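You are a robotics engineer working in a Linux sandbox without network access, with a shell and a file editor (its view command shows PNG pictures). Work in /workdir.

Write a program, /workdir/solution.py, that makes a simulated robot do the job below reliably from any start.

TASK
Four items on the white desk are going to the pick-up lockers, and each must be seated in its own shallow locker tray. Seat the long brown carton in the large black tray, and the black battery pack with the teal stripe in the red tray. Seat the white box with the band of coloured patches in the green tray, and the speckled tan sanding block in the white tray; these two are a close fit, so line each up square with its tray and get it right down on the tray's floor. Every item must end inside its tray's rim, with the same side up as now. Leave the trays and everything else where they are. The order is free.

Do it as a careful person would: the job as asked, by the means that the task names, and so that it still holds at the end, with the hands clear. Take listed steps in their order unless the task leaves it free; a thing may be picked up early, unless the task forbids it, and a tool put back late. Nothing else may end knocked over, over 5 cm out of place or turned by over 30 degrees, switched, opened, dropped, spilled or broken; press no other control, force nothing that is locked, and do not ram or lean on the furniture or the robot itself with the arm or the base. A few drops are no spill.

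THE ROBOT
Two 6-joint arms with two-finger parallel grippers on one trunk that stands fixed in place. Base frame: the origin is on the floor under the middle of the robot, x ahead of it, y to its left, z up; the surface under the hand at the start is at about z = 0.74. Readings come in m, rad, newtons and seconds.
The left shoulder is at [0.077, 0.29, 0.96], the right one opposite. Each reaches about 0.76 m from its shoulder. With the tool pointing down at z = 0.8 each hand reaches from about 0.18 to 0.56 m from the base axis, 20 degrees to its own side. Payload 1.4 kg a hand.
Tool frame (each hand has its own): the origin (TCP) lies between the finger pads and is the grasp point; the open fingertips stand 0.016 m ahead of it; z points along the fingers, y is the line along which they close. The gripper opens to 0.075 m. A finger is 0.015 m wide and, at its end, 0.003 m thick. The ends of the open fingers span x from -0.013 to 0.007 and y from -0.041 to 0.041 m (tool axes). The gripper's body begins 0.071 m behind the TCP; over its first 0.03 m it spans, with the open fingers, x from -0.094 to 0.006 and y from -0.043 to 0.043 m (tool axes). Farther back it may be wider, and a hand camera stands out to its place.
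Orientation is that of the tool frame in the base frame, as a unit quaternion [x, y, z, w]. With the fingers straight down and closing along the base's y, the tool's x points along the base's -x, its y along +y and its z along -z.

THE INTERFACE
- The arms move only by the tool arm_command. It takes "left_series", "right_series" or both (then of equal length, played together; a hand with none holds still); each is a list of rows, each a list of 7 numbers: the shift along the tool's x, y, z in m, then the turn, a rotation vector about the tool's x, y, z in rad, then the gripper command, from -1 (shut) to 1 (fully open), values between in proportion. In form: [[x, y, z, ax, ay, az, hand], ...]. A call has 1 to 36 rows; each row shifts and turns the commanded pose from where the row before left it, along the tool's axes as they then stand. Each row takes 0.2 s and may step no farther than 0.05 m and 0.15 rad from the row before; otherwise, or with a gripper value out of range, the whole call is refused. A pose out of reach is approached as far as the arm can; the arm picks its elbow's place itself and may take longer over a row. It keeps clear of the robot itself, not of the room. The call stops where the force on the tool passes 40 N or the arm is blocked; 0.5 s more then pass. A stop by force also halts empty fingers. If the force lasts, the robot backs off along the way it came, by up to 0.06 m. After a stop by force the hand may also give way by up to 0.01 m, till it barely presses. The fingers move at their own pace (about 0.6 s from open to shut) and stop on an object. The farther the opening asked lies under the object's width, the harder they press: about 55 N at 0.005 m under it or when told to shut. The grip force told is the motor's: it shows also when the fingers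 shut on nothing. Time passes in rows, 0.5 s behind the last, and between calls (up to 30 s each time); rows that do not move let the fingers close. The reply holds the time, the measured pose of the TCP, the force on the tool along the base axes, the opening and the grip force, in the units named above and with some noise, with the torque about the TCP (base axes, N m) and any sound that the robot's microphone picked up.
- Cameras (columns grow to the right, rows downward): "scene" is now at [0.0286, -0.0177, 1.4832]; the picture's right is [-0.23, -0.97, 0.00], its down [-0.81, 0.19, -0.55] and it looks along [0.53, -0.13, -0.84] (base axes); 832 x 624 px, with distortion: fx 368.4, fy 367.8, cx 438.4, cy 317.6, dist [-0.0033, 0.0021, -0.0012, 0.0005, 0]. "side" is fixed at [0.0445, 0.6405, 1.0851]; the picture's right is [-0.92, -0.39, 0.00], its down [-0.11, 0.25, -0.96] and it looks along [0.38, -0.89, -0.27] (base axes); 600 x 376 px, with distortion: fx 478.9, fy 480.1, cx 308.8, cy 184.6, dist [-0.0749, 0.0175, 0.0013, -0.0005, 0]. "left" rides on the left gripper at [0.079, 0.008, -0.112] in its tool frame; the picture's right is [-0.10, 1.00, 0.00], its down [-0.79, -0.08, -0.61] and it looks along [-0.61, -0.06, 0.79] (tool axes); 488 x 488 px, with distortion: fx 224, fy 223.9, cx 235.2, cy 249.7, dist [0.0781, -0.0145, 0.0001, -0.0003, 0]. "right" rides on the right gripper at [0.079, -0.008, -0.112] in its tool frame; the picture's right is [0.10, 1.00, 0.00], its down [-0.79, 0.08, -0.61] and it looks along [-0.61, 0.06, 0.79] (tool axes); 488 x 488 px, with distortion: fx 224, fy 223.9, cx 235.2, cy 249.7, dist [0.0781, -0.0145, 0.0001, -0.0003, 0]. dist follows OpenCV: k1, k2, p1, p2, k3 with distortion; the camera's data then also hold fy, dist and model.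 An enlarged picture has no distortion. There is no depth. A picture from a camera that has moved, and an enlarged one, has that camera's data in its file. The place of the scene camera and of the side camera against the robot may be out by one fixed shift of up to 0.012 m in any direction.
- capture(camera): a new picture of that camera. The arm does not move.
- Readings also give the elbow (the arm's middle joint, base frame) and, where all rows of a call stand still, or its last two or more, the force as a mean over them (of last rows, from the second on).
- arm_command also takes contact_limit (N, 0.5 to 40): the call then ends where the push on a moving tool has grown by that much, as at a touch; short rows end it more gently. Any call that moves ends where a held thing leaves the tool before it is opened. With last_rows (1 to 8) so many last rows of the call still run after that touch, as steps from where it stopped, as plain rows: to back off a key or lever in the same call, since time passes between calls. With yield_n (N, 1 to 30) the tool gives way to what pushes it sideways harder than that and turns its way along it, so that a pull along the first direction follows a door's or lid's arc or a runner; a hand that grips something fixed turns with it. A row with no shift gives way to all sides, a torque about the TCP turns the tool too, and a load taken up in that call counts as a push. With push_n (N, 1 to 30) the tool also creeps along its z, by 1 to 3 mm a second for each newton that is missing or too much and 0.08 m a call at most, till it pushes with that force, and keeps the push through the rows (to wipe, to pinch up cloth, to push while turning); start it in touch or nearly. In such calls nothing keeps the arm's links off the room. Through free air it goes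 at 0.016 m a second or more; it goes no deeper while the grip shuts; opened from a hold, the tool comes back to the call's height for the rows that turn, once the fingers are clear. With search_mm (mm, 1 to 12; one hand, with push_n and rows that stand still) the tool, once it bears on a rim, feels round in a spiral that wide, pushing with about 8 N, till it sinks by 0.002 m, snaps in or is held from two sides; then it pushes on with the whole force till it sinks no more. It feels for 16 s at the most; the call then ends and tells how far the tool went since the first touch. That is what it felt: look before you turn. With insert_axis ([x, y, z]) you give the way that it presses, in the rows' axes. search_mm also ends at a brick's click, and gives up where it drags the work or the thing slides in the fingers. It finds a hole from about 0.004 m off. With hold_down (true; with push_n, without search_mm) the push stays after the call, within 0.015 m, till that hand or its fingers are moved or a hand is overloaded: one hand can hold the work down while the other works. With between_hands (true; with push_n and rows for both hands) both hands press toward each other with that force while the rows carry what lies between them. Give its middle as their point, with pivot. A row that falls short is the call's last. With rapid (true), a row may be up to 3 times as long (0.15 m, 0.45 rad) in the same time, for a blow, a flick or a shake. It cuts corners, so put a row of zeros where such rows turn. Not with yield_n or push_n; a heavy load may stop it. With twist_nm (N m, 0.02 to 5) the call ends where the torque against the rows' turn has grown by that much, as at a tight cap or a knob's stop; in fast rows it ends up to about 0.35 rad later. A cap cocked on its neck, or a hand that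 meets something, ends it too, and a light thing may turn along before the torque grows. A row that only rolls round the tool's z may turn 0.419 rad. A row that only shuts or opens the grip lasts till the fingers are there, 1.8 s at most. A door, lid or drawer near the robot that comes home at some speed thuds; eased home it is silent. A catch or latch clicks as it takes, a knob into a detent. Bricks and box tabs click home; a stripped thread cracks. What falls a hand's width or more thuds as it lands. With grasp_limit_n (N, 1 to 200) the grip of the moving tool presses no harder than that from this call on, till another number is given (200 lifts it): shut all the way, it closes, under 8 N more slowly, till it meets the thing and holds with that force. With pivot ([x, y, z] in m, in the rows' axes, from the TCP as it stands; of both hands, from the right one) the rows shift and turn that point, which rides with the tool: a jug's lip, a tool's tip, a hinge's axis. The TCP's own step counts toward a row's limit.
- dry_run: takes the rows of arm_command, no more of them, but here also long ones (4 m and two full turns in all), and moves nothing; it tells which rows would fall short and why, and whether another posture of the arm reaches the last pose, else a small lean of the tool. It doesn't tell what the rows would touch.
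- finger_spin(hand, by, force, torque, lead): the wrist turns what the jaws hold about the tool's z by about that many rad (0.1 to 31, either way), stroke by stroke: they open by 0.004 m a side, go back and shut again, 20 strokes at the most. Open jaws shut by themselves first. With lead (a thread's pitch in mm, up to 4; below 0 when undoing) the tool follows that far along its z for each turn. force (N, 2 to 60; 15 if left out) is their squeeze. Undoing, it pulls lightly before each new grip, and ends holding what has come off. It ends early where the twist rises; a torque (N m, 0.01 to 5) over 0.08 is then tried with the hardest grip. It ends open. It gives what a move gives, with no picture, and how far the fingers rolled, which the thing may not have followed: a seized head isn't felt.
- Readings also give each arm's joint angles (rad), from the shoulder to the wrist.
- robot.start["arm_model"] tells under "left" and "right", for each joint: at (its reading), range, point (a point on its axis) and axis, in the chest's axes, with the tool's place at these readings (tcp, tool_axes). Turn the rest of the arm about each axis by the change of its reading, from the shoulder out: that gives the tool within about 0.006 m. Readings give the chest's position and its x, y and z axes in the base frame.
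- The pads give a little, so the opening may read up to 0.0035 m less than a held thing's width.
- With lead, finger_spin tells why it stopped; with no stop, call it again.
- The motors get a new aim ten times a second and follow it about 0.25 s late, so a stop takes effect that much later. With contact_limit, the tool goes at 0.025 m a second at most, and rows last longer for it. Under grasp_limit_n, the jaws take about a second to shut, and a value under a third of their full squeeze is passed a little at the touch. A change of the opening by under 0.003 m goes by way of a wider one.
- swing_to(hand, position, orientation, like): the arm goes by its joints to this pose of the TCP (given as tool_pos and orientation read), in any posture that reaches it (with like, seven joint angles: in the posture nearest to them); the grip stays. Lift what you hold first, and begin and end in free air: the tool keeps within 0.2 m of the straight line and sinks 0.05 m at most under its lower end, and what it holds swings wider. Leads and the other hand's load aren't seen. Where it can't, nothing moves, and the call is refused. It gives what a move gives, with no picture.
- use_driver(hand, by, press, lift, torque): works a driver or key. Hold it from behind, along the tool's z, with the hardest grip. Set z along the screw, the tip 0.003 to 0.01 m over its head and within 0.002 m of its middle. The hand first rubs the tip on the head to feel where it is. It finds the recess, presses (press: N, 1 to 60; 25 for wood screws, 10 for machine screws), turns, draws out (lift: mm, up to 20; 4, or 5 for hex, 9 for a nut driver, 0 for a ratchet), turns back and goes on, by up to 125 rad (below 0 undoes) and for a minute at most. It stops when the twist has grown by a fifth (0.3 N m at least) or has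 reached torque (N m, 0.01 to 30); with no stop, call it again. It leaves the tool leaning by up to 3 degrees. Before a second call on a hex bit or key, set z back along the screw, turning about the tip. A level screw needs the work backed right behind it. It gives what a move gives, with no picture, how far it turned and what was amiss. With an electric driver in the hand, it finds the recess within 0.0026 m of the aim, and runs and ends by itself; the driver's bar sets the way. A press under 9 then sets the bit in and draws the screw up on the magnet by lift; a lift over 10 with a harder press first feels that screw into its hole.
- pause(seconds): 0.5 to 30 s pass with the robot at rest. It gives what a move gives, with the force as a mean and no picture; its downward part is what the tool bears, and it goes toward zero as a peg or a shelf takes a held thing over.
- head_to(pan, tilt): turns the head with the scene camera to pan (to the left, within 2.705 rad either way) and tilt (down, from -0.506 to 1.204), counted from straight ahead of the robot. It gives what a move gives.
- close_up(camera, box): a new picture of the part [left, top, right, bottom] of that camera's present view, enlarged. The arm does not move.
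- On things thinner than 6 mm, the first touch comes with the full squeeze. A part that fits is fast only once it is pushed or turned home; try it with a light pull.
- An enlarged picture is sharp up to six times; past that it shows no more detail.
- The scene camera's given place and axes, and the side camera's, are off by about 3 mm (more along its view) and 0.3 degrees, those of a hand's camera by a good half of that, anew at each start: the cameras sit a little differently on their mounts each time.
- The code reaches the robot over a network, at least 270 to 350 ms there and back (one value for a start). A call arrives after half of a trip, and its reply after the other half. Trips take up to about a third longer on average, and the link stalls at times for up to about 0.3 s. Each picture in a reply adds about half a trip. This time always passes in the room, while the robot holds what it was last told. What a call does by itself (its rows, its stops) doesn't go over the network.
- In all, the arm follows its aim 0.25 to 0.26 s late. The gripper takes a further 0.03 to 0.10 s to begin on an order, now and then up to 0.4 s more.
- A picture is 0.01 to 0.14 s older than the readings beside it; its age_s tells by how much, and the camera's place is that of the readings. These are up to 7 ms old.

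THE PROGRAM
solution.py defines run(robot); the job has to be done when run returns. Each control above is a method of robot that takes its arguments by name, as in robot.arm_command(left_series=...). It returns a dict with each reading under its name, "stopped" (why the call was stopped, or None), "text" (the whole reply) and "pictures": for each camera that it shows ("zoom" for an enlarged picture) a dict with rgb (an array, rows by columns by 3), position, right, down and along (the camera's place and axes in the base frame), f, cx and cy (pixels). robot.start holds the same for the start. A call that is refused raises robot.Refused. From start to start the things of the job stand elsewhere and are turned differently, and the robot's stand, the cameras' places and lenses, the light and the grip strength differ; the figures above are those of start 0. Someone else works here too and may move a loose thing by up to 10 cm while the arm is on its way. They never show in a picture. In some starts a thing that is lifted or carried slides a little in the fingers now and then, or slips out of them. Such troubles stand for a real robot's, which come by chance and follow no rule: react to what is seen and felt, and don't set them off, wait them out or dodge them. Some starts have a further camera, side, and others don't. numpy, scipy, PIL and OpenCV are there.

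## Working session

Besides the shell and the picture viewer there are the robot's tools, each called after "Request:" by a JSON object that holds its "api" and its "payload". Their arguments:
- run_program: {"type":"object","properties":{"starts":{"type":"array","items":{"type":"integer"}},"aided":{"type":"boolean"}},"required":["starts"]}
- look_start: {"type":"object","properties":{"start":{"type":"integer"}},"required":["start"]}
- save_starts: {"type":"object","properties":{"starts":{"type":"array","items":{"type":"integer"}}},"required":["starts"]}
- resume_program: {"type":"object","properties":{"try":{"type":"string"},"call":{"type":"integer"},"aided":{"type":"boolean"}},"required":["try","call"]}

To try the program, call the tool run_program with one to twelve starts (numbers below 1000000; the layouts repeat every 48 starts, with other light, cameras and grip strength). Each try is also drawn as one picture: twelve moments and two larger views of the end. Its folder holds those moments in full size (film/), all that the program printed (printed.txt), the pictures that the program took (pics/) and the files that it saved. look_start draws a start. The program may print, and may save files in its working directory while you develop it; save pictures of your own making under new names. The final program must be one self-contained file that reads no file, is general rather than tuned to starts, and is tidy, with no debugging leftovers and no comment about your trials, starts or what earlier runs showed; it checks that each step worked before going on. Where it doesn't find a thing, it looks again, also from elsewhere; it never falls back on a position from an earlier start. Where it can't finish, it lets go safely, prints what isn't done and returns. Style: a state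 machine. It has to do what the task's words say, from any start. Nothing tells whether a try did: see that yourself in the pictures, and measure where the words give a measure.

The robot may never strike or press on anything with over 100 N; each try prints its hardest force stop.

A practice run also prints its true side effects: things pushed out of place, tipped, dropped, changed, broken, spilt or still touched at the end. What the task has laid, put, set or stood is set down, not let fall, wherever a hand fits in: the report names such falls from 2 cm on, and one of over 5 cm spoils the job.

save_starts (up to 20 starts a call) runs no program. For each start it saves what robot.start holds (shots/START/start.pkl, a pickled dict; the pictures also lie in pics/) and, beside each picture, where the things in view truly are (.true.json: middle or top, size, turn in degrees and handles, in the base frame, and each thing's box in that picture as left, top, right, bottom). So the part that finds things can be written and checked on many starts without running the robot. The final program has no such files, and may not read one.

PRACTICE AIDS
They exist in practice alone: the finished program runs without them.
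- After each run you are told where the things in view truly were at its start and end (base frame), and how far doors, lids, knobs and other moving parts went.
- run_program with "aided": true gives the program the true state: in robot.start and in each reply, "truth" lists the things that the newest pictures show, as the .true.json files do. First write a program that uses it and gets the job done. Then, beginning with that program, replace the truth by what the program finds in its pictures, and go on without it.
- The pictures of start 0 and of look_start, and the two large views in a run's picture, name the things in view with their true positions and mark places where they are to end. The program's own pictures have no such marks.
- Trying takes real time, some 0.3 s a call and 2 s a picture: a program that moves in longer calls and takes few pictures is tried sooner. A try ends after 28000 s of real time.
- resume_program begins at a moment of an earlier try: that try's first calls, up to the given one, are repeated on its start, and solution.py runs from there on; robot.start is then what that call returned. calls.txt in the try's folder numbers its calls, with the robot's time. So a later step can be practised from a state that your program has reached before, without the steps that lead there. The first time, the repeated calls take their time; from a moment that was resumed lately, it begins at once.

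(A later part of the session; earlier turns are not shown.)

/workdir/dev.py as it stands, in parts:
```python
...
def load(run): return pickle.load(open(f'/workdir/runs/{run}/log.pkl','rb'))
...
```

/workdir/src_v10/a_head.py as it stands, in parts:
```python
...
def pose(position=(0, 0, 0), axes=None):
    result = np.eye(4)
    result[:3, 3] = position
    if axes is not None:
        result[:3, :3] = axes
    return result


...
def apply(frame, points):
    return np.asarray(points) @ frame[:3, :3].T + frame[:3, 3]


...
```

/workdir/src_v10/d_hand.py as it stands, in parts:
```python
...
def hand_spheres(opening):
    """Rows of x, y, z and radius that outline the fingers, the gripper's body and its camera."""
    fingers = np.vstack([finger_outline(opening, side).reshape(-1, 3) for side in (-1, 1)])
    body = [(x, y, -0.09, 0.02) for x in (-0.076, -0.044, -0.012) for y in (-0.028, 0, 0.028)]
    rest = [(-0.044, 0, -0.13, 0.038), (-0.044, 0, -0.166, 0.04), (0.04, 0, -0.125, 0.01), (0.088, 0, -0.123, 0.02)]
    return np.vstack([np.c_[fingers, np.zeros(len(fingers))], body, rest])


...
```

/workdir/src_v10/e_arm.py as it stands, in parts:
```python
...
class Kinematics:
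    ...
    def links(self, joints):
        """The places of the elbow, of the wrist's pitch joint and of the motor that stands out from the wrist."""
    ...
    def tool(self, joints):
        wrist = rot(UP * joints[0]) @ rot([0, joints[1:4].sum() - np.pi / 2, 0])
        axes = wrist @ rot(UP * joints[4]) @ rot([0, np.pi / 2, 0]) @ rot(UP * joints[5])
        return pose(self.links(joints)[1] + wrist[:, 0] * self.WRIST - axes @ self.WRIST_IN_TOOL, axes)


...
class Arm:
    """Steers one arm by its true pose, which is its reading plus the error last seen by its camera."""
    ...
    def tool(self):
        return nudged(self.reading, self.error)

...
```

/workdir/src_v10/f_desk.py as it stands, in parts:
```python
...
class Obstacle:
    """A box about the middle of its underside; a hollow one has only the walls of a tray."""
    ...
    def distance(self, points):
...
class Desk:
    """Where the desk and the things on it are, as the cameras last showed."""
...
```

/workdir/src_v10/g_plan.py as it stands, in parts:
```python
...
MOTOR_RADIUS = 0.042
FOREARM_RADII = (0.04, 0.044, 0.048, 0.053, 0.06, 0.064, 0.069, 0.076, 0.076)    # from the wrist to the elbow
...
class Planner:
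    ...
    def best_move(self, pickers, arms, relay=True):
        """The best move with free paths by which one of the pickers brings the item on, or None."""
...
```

```bash
cd /workdir; grep -n "" runs/033_start215/out.txt | awk -F: 'f||/approach carton/{f=1;print}' | cut -c1-260 | tail -n +40 | head -75; cat src/z_dev.py
```

```text
238:        mv 1 [ 1.8 -0.9  5.1] miss [0.7 0.  4.1]mm [-0.  -0.4  0.3]d sag [-0.3 -0.6 -0.7 -0.3  1.5 -0.4] F [2.0, -5.7, -1.7]
239:        mv 1 [-0.7 -0.  -4.1] miss [ 0.8  2.3 -4.1]mm [ 0.2 -0.2  0.3]d sag [-0.3 -0.6 -0.7 -0.5  1.4 -0.3] F [2.9, -7.2, -2.7]
240:   look#48 q=0.64 err [  9.2  16.3 -14.7]mm [ 6.5 -1.  -1.6]d bary:0.85/54 reay:0.70/35 blay:0.46/62
241:      lag [ 2.5 -7.1 20.2] F [2.9, -7.2, -2.7] w 0.057 hold [-28.    0.8  35.2] d [-0.2  0.   0.4]mm [ 0.  -0.6  0. ]d | in tray [-10.1  14.   28.5] yaw -4.1 h [28.6 21.9 27.1 20.4] true-mine [-1.7 -0.6 -1.3]
242:        mv 2 [ 0.9 -1.7  5.7] miss [-0.6 -0.7  2.7]mm [-0.1  0.  -0. ]d sag [-0.3 -0.6 -1.2 -0.1  1.  -0.2] F [0.7, -0.8, -2.9]
243:        mv 1 [ 0.6  0.7 -2.7] miss [ 0.1 -0.  -1.1]mm [ 0.  -0.1 -0.2]d sag [-0.3 -0.6 -1.2 -0.2  1.1 -0.1] F [1.6, -7.9, -2.3]
244:   look#49 q=0.65 err [  9.7  16.6 -14.8]mm [ 6.5 -0.8 -1.4]d bary:0.84/55 reay:0.73/39 blay:0.48/64
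245:      lag [ 3.5 -5.6 20.7] F [1.6, -7.9, -2.3] w 0.057 hold [-28.    0.8  35.4] d [0.  0.  0.2]mm [-0.  -0.4  0. ]d | in tray [-8.7 12.  32.9] yaw -4.0 h [33.1 26.  31.7 24.7] true-mine [-1.2 -0.  -0.7]
246:   goal [-9.  12.   7.5] [ 0. -7. -4.]
247:[260 t=417] lower carton
248:        mv 7 [ -0.6   0.  -26.6] miss [-0.8 -1.2  2.7]mm [ 0.   0.4 -0. ]d sag [-0.3 -0.6 -1.3  0.1  1.1 -0.1] F [-2.9, 6.7, 0.4]
249:   look#50 q=0.67 err [ 10.8  17.4 -13.4]mm [ 6.4 -1.  -1.3]d bary:0.88/53 reay:0.73/29 blay:0.47/49
250:      lag [ 1.6 -2.9  4.4] F [-2.9, 6.7, 0.4] w 0.057 hold [-28.2   0.9  35.2] d [-0.2  0.  -0.2]mm [ 0.  -0.2 -0. ]d | in tray [-8.1 11.6 10.6] yaw -4.2 h [10.7  3.5  9.7  2.5] true-mine [-0.7  0.2 -0.4]
251:[263 t=422] release carton
252:        mv 8 [ 0.  0. 75.] miss [ 0.4  0.3 -2. ]mm [0. 0. 0.]d sag [ 0.   0.  -0.5  0.7  0.   0. ] F [-0.2, 1.6, -1.8]
253:[268 t=430] inspect carton
254:   look#51 q=0.65 err [ 11.4  13.5 -13.1]mm [ 6.7 -0.7 -1. ]d caon:0.79/61 bary:0.74/85 reay:0.77/73 blay:0.43/61
255:      lag [-2.4 -0.   0.6] F [0.4, -0.3, 0.5] w 0.075 | in tray [-8.1 14.1  3.8] yaw -5.1 h [-0.   0.1 -0.6 -0.4] true-mine [-1.4  0.1  0.2]
256:[272 t=434] survey 
257:   KEY 273 left hand out of reach, approached as far as the arm can row 4 (row 4: the arm would meet the other arm; short by 0.015 m and 0.035 rad)
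258:[273 t=436] recover carton
259:[274 t=438] withdraw carton
260:   KEY 277 left hand out of reach, approached as far as the arm can row 2 (row 2: the arm would meet the other arm; short by 0.004 m and 0.0 rad)
261:        mv 2 [ 0.  0. 10.] miss [ -2.    4.1 -11.7]mm [ 1.1  0.5 -0. ]d sag [-0.   0.  -0.1  0.4  0.  -0.1] F [-2.1, 2.8, -1.6]
262:   KEY 279 left hand out of reach, approached as far as the arm can row 1 (row 1: the arm would meet the other arm; short by 0.006 m and 0.017 rad)
263:        mv 2 [ 2.  -4.1 11.7] miss [ -2.    4.  -11.5]mm [ 1.1  0.5 -0. ]d sag [-0.   0.8 -3.7  2.1  0.  -0.1] F [-2.0, 2.3, -1.5]
264:[282 t=447] survey 
265:   KEY 283 left hand out of reach, approached as far as the arm can row 1 (row 1: the arm would meet the other arm; short by 0.028 m and 0.07 rad)
266:[283 t=448] recover carton
267:[284 t=450] withdraw carton
268:        mv 2 [ 0.  0. 10.] miss [ 0.4 -0.5  3.8]mm [-0.3  0.  -0.2]d sag [-0.   0.6 -0.1  0.1  0.2 -0.1] F [-2.5, 6.5, -1.9]
269:[290 t=457] survey 
270:   KEY 291 left hand out of reach, approached as far as the arm can row 1 (row 1: the arm would meet the other arm; short by 0.035 m and 0.052 rad)
271:[291 t=458] recover carton
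272:[292 t=459] withdraw carton
273:        mv 2 [ 0.  0. 10.] miss [ -0.3   0.3 -11.4]mm [ 1.3  0.6 -0.2]d sag [-0.   0.6 -0.1  0.1  0.2 -0.1] F [-2.3, 8.3, -2.2]
274:   KEY 298 left hand out of reach, approached as far as the arm can row 1 (row 1: the arm would meet the other arm; short by 0.009 m and 0.017 rad)
275:        mv 2 [ 0.3 -0.3 11.4] miss [ -0.3   0.3 -11.4]mm [ 1.3  0.6 -0. ]d sag [-0.   0.6 -0.2  0.1  0.2 -0.1] F [-2.5, 7.5, -1.9]
276:[301 t=470] survey 
277:   KEY 302 left hand out of reach, approached as far as the arm can row 1 (row 1: the arm would meet the other arm; short by 0.023 m and 0.052 rad)
278:[302 t=471] recover carton
279:[303 t=473] withdraw carton
280:   KEY 306 left hand out of reach, approached as far as the arm can row 1 (row 1: the arm would meet the other arm; short by 0.015 m and 0.017 rad)
281:        mv 2 [-1.6  2.7 10. ] miss [  1.6  -2.7 -10. ]mm [0. 0. 0.]d sag [-0.  -0.7 -0.2 -0.   0.2 -0.2] F [-2.4, 6.2, -1.8]
282:   KEY 308 left hand out of reach, approached as far as the arm can row 1 (row 1: the arm would meet the other arm; short by 0.005 m and 0.0 rad)
283:        mv 2 [-1.6  2.7 10. ] miss [  2.2  -2.3 -10. ]mm [0. 0. 0.]d sag [-0.  -1.  -1.9  2.   0.2 -0.2] F [-2.0, 2.6, -0.1]
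284:[311 t=482] survey 
285:   KEY 312 left hand out of reach, approached as far as the arm can row 1 (row 1: the arm would meet the other arm; short by 0.022 m and 0.052 rad)
286:[312 t=483] recover carton
287:[313 t=484] withdraw carton
288:   KEY 316 left hand out of reach, approached as far as the arm can row 1 (row 1: the arm would meet the other arm; short by 0.009 m and 0.0 rad)
289:        mv 2 [-1.2  1.9 10. ] miss [  1.2  -1.9 -10.1]mm [0. 0. 0.]d sag [-0.1 -0.4 -1.   0.8  0.2 -0.2] F [-1.1, 2.7, -0.7]
290:   KEY 318 left hand out of reach, approached as far as the arm can row 1 (row 1: the arm would meet the other arm; short by 0.005 m and 0.0 rad)
291:        mv 2 [-1.2  1.9 10.1] miss [  1.2  -1.8 -10.1]mm [0. 0. 0.]d sag [-0.1 -0.2 -3.7  3.3  0.2 -0.2] F [-1.1, 2.8, -0.2]
292:[321 t=494] survey 
293:   KEY 322 left hand out of reach, approached as far as the arm can row 1 (row 1: the arm would meet the other arm; short by 0.03 m and 0.052 rad)
294:[322 t=495] recover carton
295:[323 t=496] withdraw carton
296:   KEY 326 left hand out of reach, approached as far as the arm can row 1 (row 1: the arm would meet the other arm; short by 0.01 m and 0.0 rad)
297:        mv 2 [-1.4  2.3 10. ] miss [  1.4  -2.3 -10. ]mm [0. 0. 0.]d sag [-0.1 -0.2 -0.4  0.3  0.2 -0.2] F [-0.9, 2.2, -0.3]
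298:   KEY 328 left hand out of reach, approached as far as the arm can row 1 (row 1: the arm would meet the other arm; short by 0.008 m and 0.0 rad)
299:        mv 2 [-1.4  2.3 10. ] miss [  1.4  -2.2 -10.1]mm [0. 0. 0.]d sag [-0.1 -0.2 -2.6  2.6  0.2 -0.2] F [-1.7, 2.8, 0.2]
300:[331 t=506] survey 
301:   KEY 332 left hand out of reach, approached as far as the arm can row 1 (row 1: the arm would meet the other arm; short by 0.023 m and 0.052 rad)
302:[332 t=507] recover carton
303:[333 t=508] withdraw carton
304:   KEY 336 left hand out of reach, approached as far as the arm can row 1 (row 1: the arm would meet the other arm; short by 0.008 m and 0.0 rad)
305:        mv 2 [-1.2  2.  10. ] miss [  1.2  -2.  -10.1]mm [ 0.1 -0.   0. ]d sag [-0.1 -0.2 -0.3  0.3  0.2 -0.2] F [-1.2, 1.6, 0.4]
306:   KEY 338 left hand out of reach, approached as far as the arm can row 1 (row 1: the arm would meet the other arm; short by 0.008 m and 0.0 rad)
307:        mv 2 [-1.2  2.  10.1] miss [  0.9  -2.2 -10.4]mm [ 0.1 -0.   0. ]d sag [-0.1 -0.2 -2.4  2.4  0.2 -0.2] F [-0.4, 1.9, 0.0]
308:[341 t=518] survey 
309:   KEY 342 left hand out of reach, approached as far as the arm can row 1 (row 1: the arm would meet the other arm; short by 0.024 m and 0.052 rad)
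310:[342 t=518] recover carton
311:[343 t=520] withdraw carton
312:   KEY 346 left hand out of reach, approached as far as the arm can row 1 (row 1: the arm would meet the other arm; short by 0.012 m and 0.0 rad)


# ---- development hooks (not part of the final program)
import pickle, time, traceback
np.set_printoptions(precision=1, suppress=True, linewidth=200)
NAMES={'small carton':'carton','battery pack':'battery','box of colour swatches':'white box','sanding block':'sanding block','scrap tray':'black tray','reject tray':'red tray','pass tray':'green tray','bearing tray':'white tray'}
_OUT=open('out.txt','w'); _LOG=[]; _S={'t':0,'calls':0,'truth':None,'pic':None}
def _P(*a): print(*a,file=_OUT); _OUT.flush()
def _fmt(e): return f'{e[:3]*1000}mm {np.degrees(e[3:])}d'
class _Spy:
    def __init__(s,r):
        s._r=r; s.start=r.start; s.Refused=r.Refused
        if 'left' not in s.start.get('pictures',{}):
            r.pause(seconds=1.0); a,b=r.capture(camera='left'),r.capture(camera='right'); s.start={**r.start,**r.pause(seconds=0.5),'pictures':{**a['pictures'],**b['pictures']}}
    def __getattr__(s,n):
        f=getattr(s._r,n)
        def g(**k):
            try: r=f(**k)
            except s._r.Refused as e: _P('   REFUSED',n,e); raise
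            _S['calls']+=1; _S['t']=r.get('t',_S['t'])
            if r.get('stopped'): _P('   STOPPED',_S['calls'],r['stopped'],r['text'][:300])
            for key in r:
                if 'reach' in key or 'short' in key or 'sound' in key or 'heard' in key: _P('   KEY',_S['calls'],key,r[key])
            if n=='close_up': _S['pic']=r['pictures']['zoom']; _S['truth']=r.get('truth')
            return r
        return g
def _state(name):
    f=getattr(Job,name)
    def g(self):
        if name!='carry': _P(f'[{_S["calls"]} t={_S["t"]:.0f}] {name}',self.move.name if self.move and name not in('survey','choose') else '')
        t0=time.process_time(); r=f(self); m=self.move
        if name in('choose','approach') and m is not None and r is not None and r.__name__ in('approach','descend'):
            z=m.hold[:3,2]; sk=np.degrees(min(gap(m.pick,m.hold)[1],gap(END_FOR_END@m.pick,m.hold)[1]))
            _P(f'   plan {m.name} {m.arm.side} lean {np.degrees(np.arctan2(z[0],-z[2])):.0f} along {m.hold[0,3]*1000:.0f} z {m.hold[2,3]*1000:.0f} skew {sk:.0f} spare {m.arm.solve(self.desk.things[m.name]@m.pick)[1]*1000:.0f} cost {m.cost:.1f}','' if m.spot is None else f'relay {m.spot[:2,3]*1000}')
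        if name=='align' and self.hold is not None: _P('   goal',self.goal[:3,3]*1000,Rotation.from_matrix(self.goal[:3,:3]).as_euler('yxz',degrees=True))
        if name=='grasp': _P('   width',m.arm.opening,m.arm.reply[m.arm.side+'_grip_force'])
        if name=='find_desk': _P('   heading',np.degrees(self.desk.heading),(inverse(flat_pose(0,0,self.desk.heading))@self.desk.corner)[:2,3]*1000)
        if name=='survey': _P('   seated',sorted(self.seated),'unseen',self.unseen(),'hard',self.hard_to_see)
        return r
    g.__name__=name; setattr(Job,name,g)
for _n in 'find_desk survey search_by_hand choose approach descend grasp lift route carry back_off align seek_tray tuck_in lower release inspect put_back set_down_here withdraw recover'.split(): _state(_n)
_locate=Desk.locate_hand
def _locate_spy(self,view,expected,deviation,held):
    r=_locate(self,view,expected,deviation,held); _S['fits']=r.fits; _S['q']=r.quality; return r
Desk.locate_hand=_locate_spy
_look=Job.look
def _look_spy(self,arm,focus=None,in_tray=False):
    before=dict(things=dict(self.desk.things),error=arm.error.copy(),hold=self.hold,last_seen=arm.last_seen,hard=set(self.hard_to_see))
    r=_look(self,arm,focus,in_tray); n=self.move.name if self.move else None
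    _LOG.append(dict(kind='look',call=_S['calls'],side=arm.side,pic=_S['pic'],truth=_S['truth'],before=before,things=dict(self.desk.things),error=arm.error.copy(),hold=self.hold,name=n,focus=focus,mount=arm.mount,opening=arm.opening,corner=self.desk.corner,reading=arm.reading))
    s=f'   look#{len(_LOG)-1} q={_S["q"]:.2f} err {_fmt(arm.error)} '+' '.join(f'{k[:2]}{k[-2:]}:{f.score:.2f}/{f.count:.0f}' for k,f in _S['fits'].items() if f.count>8)
    if r: s+=f' MISSING {r}'
    _P(s)
    s=f'      lag {offset(arm.command,arm.reading)[:3]*1000} F {arm.reply[arm.side+"_wrist_force"]} w {arm.opening}'
    if self.hold is not None: s+=f' hold {self.hold[:3,3]*1000} d {_fmt(offset(self.hold,before["hold"]))}'
    if n in self.desk.things and TRAY_OF[n] in self.desk.things:
        loc=inverse(self.desk.things[TRAY_OF[n]])@self.desk.things[n]
        if np.linalg.norm(loc[:2,3])<0.04:
            s+=f' | in tray {loc[:3,3]*1000} yaw {np.degrees(fold(yaw_of(loc))):.1f} h {(corners_of(n,loc)[:4,2]-TRAY_FLOOR)*1000}'
            T={NAMES.get(t['name']):t for t in _S['truth'] or [] if 'centre' in t}
            if n in T and TRAY_OF[n] in T:
                tr=self.desk.things[TRAY_OF[n]]; c=np.array(T[n]['centre'])-T[TRAY_OF[n]]['centre']; c[2]=T[n]['centre'][2]-DESK_Z
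                mine=apply(loc,UP*SHAPES[n].size[2]/2); s+=f' true-mine {(tr[:3,:3].T@c-mine)*1000}'
    _P(s); return r
Job.look=_look_spy
_search=Desk.search
def _search_spy(self,view,names,*a):
    before=dict(self.things); _search(self,view,names,*a)
    _LOG.append(dict(kind='search',call=_S['calls'],pic=_S['pic'],truth=_S['truth'],before=before,things=dict(self.things),corner=self.corner,names=list(names),camera=view.camera,mount=view.mount))
    _P(f'   search#{len(_LOG)-1}',' '.join(f'{k[:2]}{k[-2:]}:{match(view,view.camera,k,f,self.things).score:.2f}'+(f'(MOVED {gap(f,before[k])[0]*1000:.0f})' if k in before and gap(f,before[k])[0]>0.008 else '') for k,f in self.things.items()))
Desk.search=_search_spy
_follow=Arm.follow
def _follow_spy(self,path,**o):
    self.settle(); a=self.tool; K=self.kinematics; q0=K.solve(self.reading)[0]; c0=K.solve(self.command)[0]; _follow(self,path,**o); self.settle(); e=offset(self.tool,path[-1])
    _MOVES.append(dict(side=self.side,q0=q0,c0=c0,q1=K.solve(self.reading)[0],c1=K.solve(self.command)[0],path=self.solve(path)[0],held=self.grip<0,t=_S['t'],F=self.reply[self.side+"_wrist_force"]))
    if VERBOSE: _P(f'        mv {len(path)} {offset(path[-1],a)[:3]*1000} miss {_fmt(e)} sag {np.degrees(self.sag)} F {self.reply[self.side+"_wrist_force"]}')
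Arm.follow=_follow_spy
SABOTAGE=False; _done=set(); _align=Job.align
def align(self):
    r=_align(self); m=self.move
    if SABOTAGE and r.__name__ in('lower','tuck_in') and self.tray and m.name not in _done:
        _done.add(m.name); rng=np.random.default_rng(int(_S['t']*10)); room=(np.array(SHAPES[self.tray].size[:2])-SHAPES[m.name].size[:2])/2
        d=np.zeros(3); k=rng.integers(2); d[k]=(room[k]+rng.uniform(0.003,0.018))*rng.choice([-1,1]); d[2]=SHAPES[self.tray].size[2]+0.004; yaw=rng.uniform(-15,15)
        _P('   SABOTAGE',d*1000,yaw); m.arm.steer(self.destination()@pose(d)@turned(yaw=yaw)@self.hold,0.003); m.arm.set_opening(FULL_OPENING); return self.recover
    return r
Job.align=align
VERBOSE=True; _MOVES=[]
SURVEY_ONLY=False
if SURVEY_ONLY:
    def _survey_only(self):
        for arm in self.arms: arm.park()
        for angles in self.HEAD_VIEWS[:2]:
            v=self.head_view(angles)
            _LOG.append(dict(kind='search',call=_S['calls'],pic=_S['pic'],truth=_S['truth'],before={},things={},corner=None,names=list(SHAPES),camera=v.camera,mount=v.mount))
    Job.run=_survey_only
def run(robot):
    try: Job(_Spy(robot)).run()
    except Exception: _P(traceback.format_exc()); print(traceback.format_exc()[-900:])
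    finally:
        _P('END calls',_S['calls'],'t',_S['t'],'cpu',time.process_time()); pickle.dump(_LOG,open('log.pkl','wb')); pickle.dump(_MOVES,open('moves.pkl','wb'))
ONLY=()
if ONLY: Job.ORDER=ONLY
```

View /workdir/runs/033_start215/film.png

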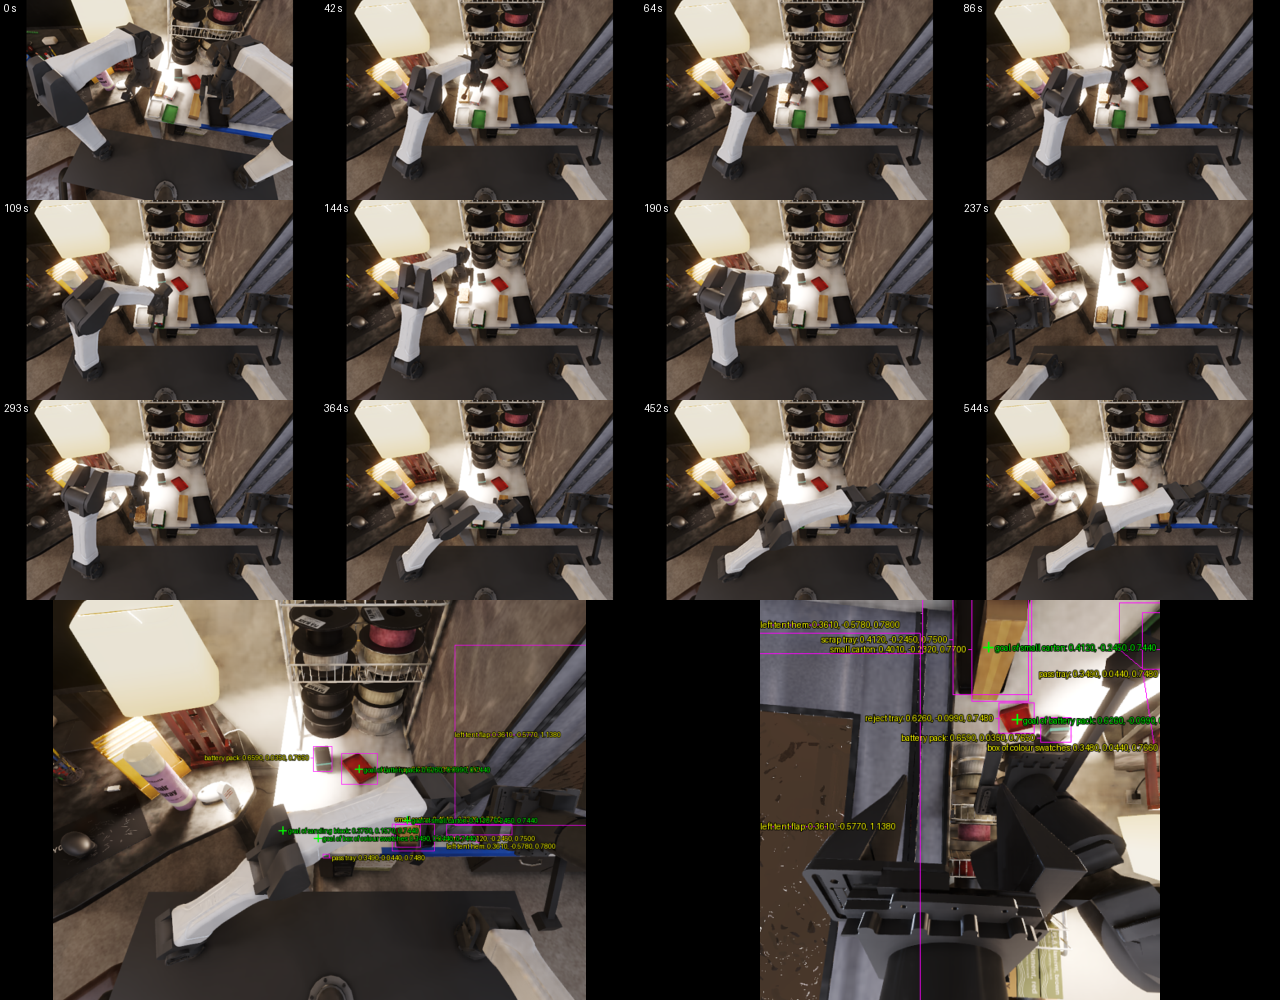

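```bash
cd /workdir; cat dev.py; cat p5.py; grep -E "^(23|31|30|25|22)" p5old.txt; grep -l "meet the other arm" runs/*/out.txt; ls shots | tr '\n' ' '
```

```text
import glob, pickle, time, json, os
for f in sorted(glob.glob('/workdir/src/[a-y]_*.py')): exec(compile(open(f).read(),f,'exec'))
np.set_printoptions(precision=4,suppress=True,linewidth=200)
NAMES={'small carton':'carton','battery pack':'battery','box of colour swatches':'white box','sanding block':'sanding block','scrap tray':'black tray','reject tray':'red tray','pass tray':'green tray','bearing tray':'white tray'}
def truth_poses(tr,T=None):
    T={} if T is None else T
    for t in tr or []:
        if t['name'] in NAMES and 'centre' in t:
            n=NAMES[t['name']]; T[n]=flat_pose(*t['centre'][:2],np.radians(t['yaw']+(90 if n=='battery' else 0)),t['centre'][2]-SHAPES[n].size[2]/2 if t['foot_top_z'][0]>0.7415 else 0.74)
    return T
def draw(view,camera,things,scale=1,col=(0,255,255),img=None):
    im=cv2.resize(view.rgb[:,:,::-1].astype('uint8'),None,fx=scale,fy=scale,interpolation=cv2.INTER_CUBIC) if img is None else img
    if img is None and view.hidden.any():
        cs,_=cv2.findContours(cv2.resize(view.hidden,None,fx=scale,fy=scale,interpolation=0),cv2.RETR_LIST,cv2.CHAIN_APPROX_SIMPLE); cv2.drawContours(im,cs,-1,(255,100,0),1)
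    for n,f in things.items():
        P=Pieces(view,camera,{n:f},things)
        for p,t in zip(P.pixels,P.tangent):
            a,b=[tuple(np.rint(((p+s*t*0.4+0.5)*scale-0.5)*16).astype(int).tolist()) for s in(-1,1)]
            cv2.line(im,a,b,col,1,cv2.LINE_AA,4)
    return im
def tile(ims,cols):
    h=max(i.shape[0] for i in ims); w=max(i.shape[1] for i in ims)
    ims=[np.pad(i,((0,h-i.shape[0]),(0,w-i.shape[1]),(0,0))) for i in ims]
    while len(ims)%cols: ims.append(ims[0]*0)
    return np.vstack([np.hstack(ims[i:i+cols]) for i in range(0,len(ims),cols)])
def perr(a,b):
    return np.r_[(a[:3,3]-b[:3,3])*1000,np.degrees(fold(yaw_of(a)-yaw_of(b)))].round(1)
def shot_truth(s):
    T={}
    for f in glob.glob(f'/workdir/shots/{s}/pics/*.true.json'):
        tr=json.load(open(f))['things']; truth_poses(tr,T)
        for t in tr:
            if 'top' in t and t['name'] in NAMES and NAMES[t['name']] not in T: T[NAMES[t['name']]]=flat_pose(*t['top'][:2],np.radians(t['yaw']))
    return T
def load(run): return pickle.load(open(f'/workdir/runs/{run}/log.pkl','rb'))
def entry_view(e):
    if e['kind']=='search':
        v=View(e['pic'],e['mount']); v.camera=e['camera']; hide_stand(v); return v,v.camera
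    v=View(e['pic'],e['mount']); hide_palm(v); hide_fingers(v,e['opening'])
    c=nudged(v.camera@inverse(v.mount),e['error'])@v.mount; k=v.camera; v.camera=c; hide_stand(v); v.camera=k
    return v,c
def show(L,idx,cols=3,scale=1,gamma=0.75,out='v/a.png',overlay=True):
    ims=[]
    for i in idx:
        v,c=entry_view(L[i]); v.rgb=255*(v.rgb/255)**gamma; im=draw(v,c,L[i]['things'] if overlay else {},scale=scale); cv2.putText(im,str(i),(5,20),0,0.7,(0,0,255),2); ims.append(im)
    cv2.imwrite(out,tile(ims,cols))
from dev import *
import sys
class R: pass
lay=pickle.load(open('layouts.pkl','rb'))
r=R(); r.start=pickle.load(open('shots/13/start.pkl','rb')); arms=[Arm(r,h) for h in('left','right')]
for s in [int(x) for x in sys.argv[1:]] or sorted(lay):
    d=Desk(); c,T=lay[s]; d.things=dict(T); d.corner=c if c.ndim==2 else flat_pose(*c,0.0); d.heading=yaw_of(d.corner)
    o=f'{s:2d} '; t0=time.time()
    for n in('white box','sanding block','carton','battery'):
        o+=n[-3:]+':'
        for leg in range(3):
            P=Planner(d,n); m=P.best_move(arms,arms,relay=leg==0)
            if m is None: o+=' NONE'; break
            z=m.hold[:3,2]; sk=np.degrees(min(gap(m.pick,m.hold)[1],gap(END_FOR_END@m.pick,m.hold)[1]))
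            o+=f' {m.arm.side[0]}{np.degrees(np.arctan2(z[0],-z[2])):.0f}/{m.hold[0,3]*1000:.0f}/s{sk:.0f}/r{m.arm.solve(d.things[n]@m.pick)[1]*1000:.0f} c{m.cost:.0f}'
            if m.spot is None:
                seat=P.placings(m.arm,m.hold[None],d.things[TRAY_OF[n]],*ALL_SEATS[n],400)[1][0]; ob={k:v for k,v in d.obstacles().items() if k=='tent'}
                t=clearances(m.arm,(seat@m.hold)[None],0.06,ob)[0][0,0]; o+=f' T{t*1000:.0f}' if t<0.015 else ''
                o+=f" @{((inverse(d.things[TRAY_OF[n]])@seat)[:2,3]*1000).round()}"; d.things[n]=flat_pose(*seat[:2,3],yaw_of(seat),.744); break
            d.things[n]=m.spot; o+=' >'
        o+=' | '
    print(o,f'{time.time()-t0:.0f}s',flush=True)
22 box: l25/0/s0/r73 c3 @[0. 0.] | ock: l20/0/s0/r94 c2 @[-0.  0.] | ton: r10/15/s0/r80 c6 T15 @[0. 5.] | ery: l50/-8/s0/r45 c17 > r40/0/s0/r106 c5 T13 @[0. 0.] |  9s
23 box: l20/0/s0/r73 c3 @[0. 0.] | ock: l20/0/s0/r86 c2 @[0. 0.] | ton: r25/-46/s0/r198 c13 T9 @[0. 5.] | ery: r50/-15/s10/r11 c15 @[0. 0.] |  9s
25 box: l20/0/s0/r51 c5 @[-0.  0.] | ock: l20/0/s0/r52 c3 @[ 0. -0.] | ton: r30/15/s7/r156 c7 @[-0.  0.] | ery: l55/-15/s7/r29 c8 @[-0. -0.] |  7s
30 box: l20/0/s0/r76 c2 @[-0.  0.] | ock: l15/0/s0/r108 c2 @[0. 0.] | ton: r30/-15/s0/r273 c7 @[0. 5.] | ery: r45/-8/s7/r14 c11 T10 @[0. 5.] |  7s
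31 box: l30/0/s0/r65 c3 @[-0.  0.] | ock: l25/0/s0/r73 c3 @[ 0. -0.] | ton: r30/-15/s0/r91 c7 T12 @[0. 5.] | ery: l45/-30/s30/r10 c41 @[0. 0.] |  7s
runs/033_start215/out.txt
0 1 10 11 12 13 14 15 16 17 18 19 2 3 4 43 5 6 7 8 9 
```

```bash
cd /workdir; export OMP_NUM_THREADS=1 OPENBLAS_NUM_THREADS=1; cat > oa.py <<'E'
from dev import *
class R: pass
r=R(); r.start=pickle.load(open('shots/13/start.pkl','rb')); arms=[Arm(r,h) for h in('left','right')]
M=pickle.load(open('runs/033_start215/moves.pkl','rb')); L=load('033_start215')
left,right=arms
def body(arm,q,opening=0.075):
    sp=hand_spheres(opening); e,w,m=arm.kinematics.links(q)
    return np.vstack([apply(arm.kinematics.tool(q),sp[:,:3]),m[None],np.linspace(w,e,len(FOREARM_RADII))]),np.r_[sp[:,3],MOTOR_RADIUS,FOREARM_RADII]
qr=[m for m in M if m['side']=='right'][-1]['q1']; print('right',qr,right.kinematics.tool(qr)[:3,3])
pr,rr=body(right,qr); n=len(hand_spheres(.075))
lo=(pr[:n]-rr[:n,None]).min(0); hi=(pr[:n]+rr[:n,None]).max(0); print(lo,hi)
box=Obstacle(pose((*(lo+hi)[:2]/2,lo[2])),hi-lo)
for m in [m for m in M if m['side']=='left'][-24:]:
    for k in('q1','c1'):
        p,rad=body(left,m[k]); D=np.linalg.norm(p[:,None]-pr[None],axis=2)-rad[:,None]-rr[None]; i,j=np.unravel_index(D.argmin(),D.shape); b=box.distance(p)-rad
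        print(f"t {m['t']:.0f} {k} sph {D.min()*1000:.0f} ({i},{j}) box {b.min()*1000:.0f} ({b.argmin()})",left.kinematics.tool(m[k])[:3,3],end=' | ')
    print()
print(n)
e=[e for e in L if e['kind']=='search'][-1]
d=Desk(); d.things=dict(e['things']); d.corner=e['corner']; d.heading=0.0
print(d.corner[:2,3],{k:v[:2,3] for k,v in d.things.items()})
P=Planner(d,'carton')
for a in arms:
    m=P.best_move([a],arms,relay=False); z=m.hold[:3,2]
    print(a.side,np.degrees(np.arctan2(z[0],-z[2])),m.hold[0,3],m.cost,m.spot)
    m=P.best_move([a],arms,relay=True); z=m.hold[:3,2]
    print(a.side,np.degrees(np.arctan2(z[0],-z[2])),m.hold[0,3],m.cost,m.spot)
E
python oa.py
```

```text
right [-0.0158 -0.9152  2.1261  1.1296  0.0024 -0.0104] [ 0.2209 -0.3025  1.0646]
[ 0.0513 -0.3735  1.0482] [ 0.2415 -0.2304  1.2517]
t 405 q1 sph 44 (61,27) box 20 (62) [ 0.367  -0.2408  0.8175] | t 405 c1 sph 27 (61,27) box 13 (62) [ 0.3697 -0.2472  0.8398] | 
t 409 q1 sph 38 (61,27) box 16 (62) [ 0.3695 -0.2417  0.8267] | t 409 c1 sph 26 (61,27) box 12 (62) [ 0.3723 -0.247   0.8447] | 
t 412 q1 sph 44 (61,27) box 21 (62) [ 0.3696 -0.2394  0.8185] | t 412 c1 sph 30 (61,27) box 14 (62) [ 0.3721 -0.2465  0.8387] | 
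t 415 q1 sph 38 (61,27) box 17 (62) [ 0.3699 -0.2418  0.8269] | t 415 c1 sph 23 (61,25) box 12 (62) [ 0.373  -0.2484  0.8487] | 
t 417 q1 sph 41 (61,27) box 19 (62) [ 0.3706 -0.2411  0.8231] | t 417 c1 sph 27 (61,27) box 13 (62) [ 0.3741 -0.2467  0.8438] | 
t 422 q1 sph 59 (61,27) box 33 (62) [ 0.3692 -0.2423  0.7992] | t 422 c1 sph 56 (61,27) box 32 (62) [ 0.3708 -0.2452  0.8036] | 
t 430 q1 sph 9 (61,25) box 2 (61) [ 0.3705 -0.2414  0.8703] | t 430 c1 sph 3 (61,25) box -2 (61) [ 0.3693 -0.2425  0.881 ] | 
t 442 q1 sph -7 (61,41) box -12 (61) [ 0.3467 -0.2106  0.9489] | t 442 c1 sph -9 (61,41) box -11 (61) [ 0.3483 -0.2135  0.9551] | 
t 445 q1 sph -7 (61,41) box -12 (61) [ 0.3467 -0.2107  0.9491] | t 445 c1 sph -11 (61,41) box -11 (61) [ 0.3502 -0.217   0.9668] | 
t 455 q1 sph -10 (61,41) box -11 (61) [ 0.3472 -0.2116  0.9637] | t 455 c1 sph -7 (61,41) box -11 (61) [ 0.3467 -0.2108  0.9495] | 
t 466 q1 sph -10 (61,41) box -10 (61) [ 0.3469 -0.2115  0.9622] | t 466 c1 sph -10 (61,41) box -10 (61) [ 0.3472 -0.2116  0.9626] | 
t 468 q1 sph -10 (61,41) box -10 (61) [ 0.3469 -0.2115  0.9622] | t 468 c1 sph -9 (61,41) box -12 (61) [ 0.3475 -0.2121  0.9773] | 
t 477 q1 sph -10 (61,41) box -10 (61) [ 0.3469 -0.2117  0.9622] | t 477 c1 sph -6 (61,45) box -12 (61) [ 0.3448 -0.2092  0.9885] | 
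t 480 q1 sph -9 (61,41) box -10 (61) [ 0.3475 -0.2113  0.9622] | t 480 c1 sph -11 (61,45) box -13 (61) [ 0.3425 -0.2062  0.9983] | 
t 489 q1 sph -9 (61,41) box -9 (61) [ 0.3475 -0.2113  0.962 ] | t 489 c1 sph -9 (61,41) box -11 (61) [ 0.3458 -0.2092  0.9753] | 
t 492 q1 sph -9 (61,41) box -9 (61) [ 0.3475 -0.2112  0.962 ] | t 492 c1 sph -5 (61,41) box -12 (61) [ 0.3441 -0.2068  0.9853] | 
t 501 q1 sph -9 (61,41) box -10 (61) [ 0.3475 -0.2112  0.9618] | t 501 c1 sph -8 (61,41) box -11 (61) [ 0.3456 -0.2088  0.9772] | 
t 503 q1 sph -9 (61,41) box -10 (61) [ 0.3475 -0.2111  0.9617] | t 503 c1 sph -7 (61,45) box -12 (61) [ 0.3436 -0.2062  0.9893] | 
t 513 q1 sph -9 (61,41) box -10 (61) [ 0.3475 -0.2111  0.9615] | t 513 c1 sph -10 (61,41) box -11 (61) [ 0.3459 -0.2091  0.9709] | 
t 515 q1 sph -9 (61,41) box -10 (61) [ 0.3472 -0.2113  0.9612] | t 515 c1 sph -5 (61,45) box -12 (61) [ 0.3442 -0.2066  0.9864] | 
t 524 q1 sph -9 (61,41) box -10 (61) [ 0.3471 -0.2113  0.961 ] | t 524 c1 sph -8 (61,41) box -12 (61) [ 0.3452 -0.2088  0.9786] | 
t 527 q1 sph -9 (61,41) box -10 (61) [ 0.3471 -0.2113  0.961 ] | t 527 c1 sph -8 (61,45) box -13 (61) [ 0.3433 -0.2059  0.9916] | 
t 536 q1 sph -9 (61,41) box -10 (61) [ 0.3471 -0.2113  0.9607] | t 536 c1 sph -7 (61,41) box -12 (61) [ 0.3451 -0.2087  0.9798] | 
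t 539 q1 sph -9 (61,41) box -10 (61) [ 0.3471 -0.2113  0.9607] | t 539 c1 sph -7 (61,45) box -13 (61) [ 0.343  -0.2061  0.9898] | 
61
[0.292 0.21 ] {'carton': array([ 0.4234, -0.1005]), 'battery': array([0.665 , 0.0431]), 'sanding block': array([0.3783, 0.1626]), 'white box': array([0.3512, 0.0512]), 'green tray': array([0.3523, 0.0504]), 'red tray': array([ 0.6332, -0.0921]), 'black tray': array([ 0.4178, -0.2401]), 'white tray': array([0.3778, 0.1646])}
left 50.00000000000001 -0.0304 15.213048393640312 None
left 50.00000000000001 -0.0304 15.213048393640312 None
right 15.000000000000002 0.0 23.014000327616593 [[ 0.9659  0.2588  0.      0.402 ]
 [-0.2588  0.9659  0.     -0.11  ]
 [ 0.      0.      1.      0.74  ]
 [ 0.      0.      0.      1.    ]]
right 15.000000000000002 0.0 23.014000327616593 [[ 0.9659  0.2588  0.      0.402 ]
 [-0.2588  0.9659  0.     -0.11  ]
 [ 0.      0.      1.      0.74  ]
 [ 0.      0.      0.      1.    ]]
```

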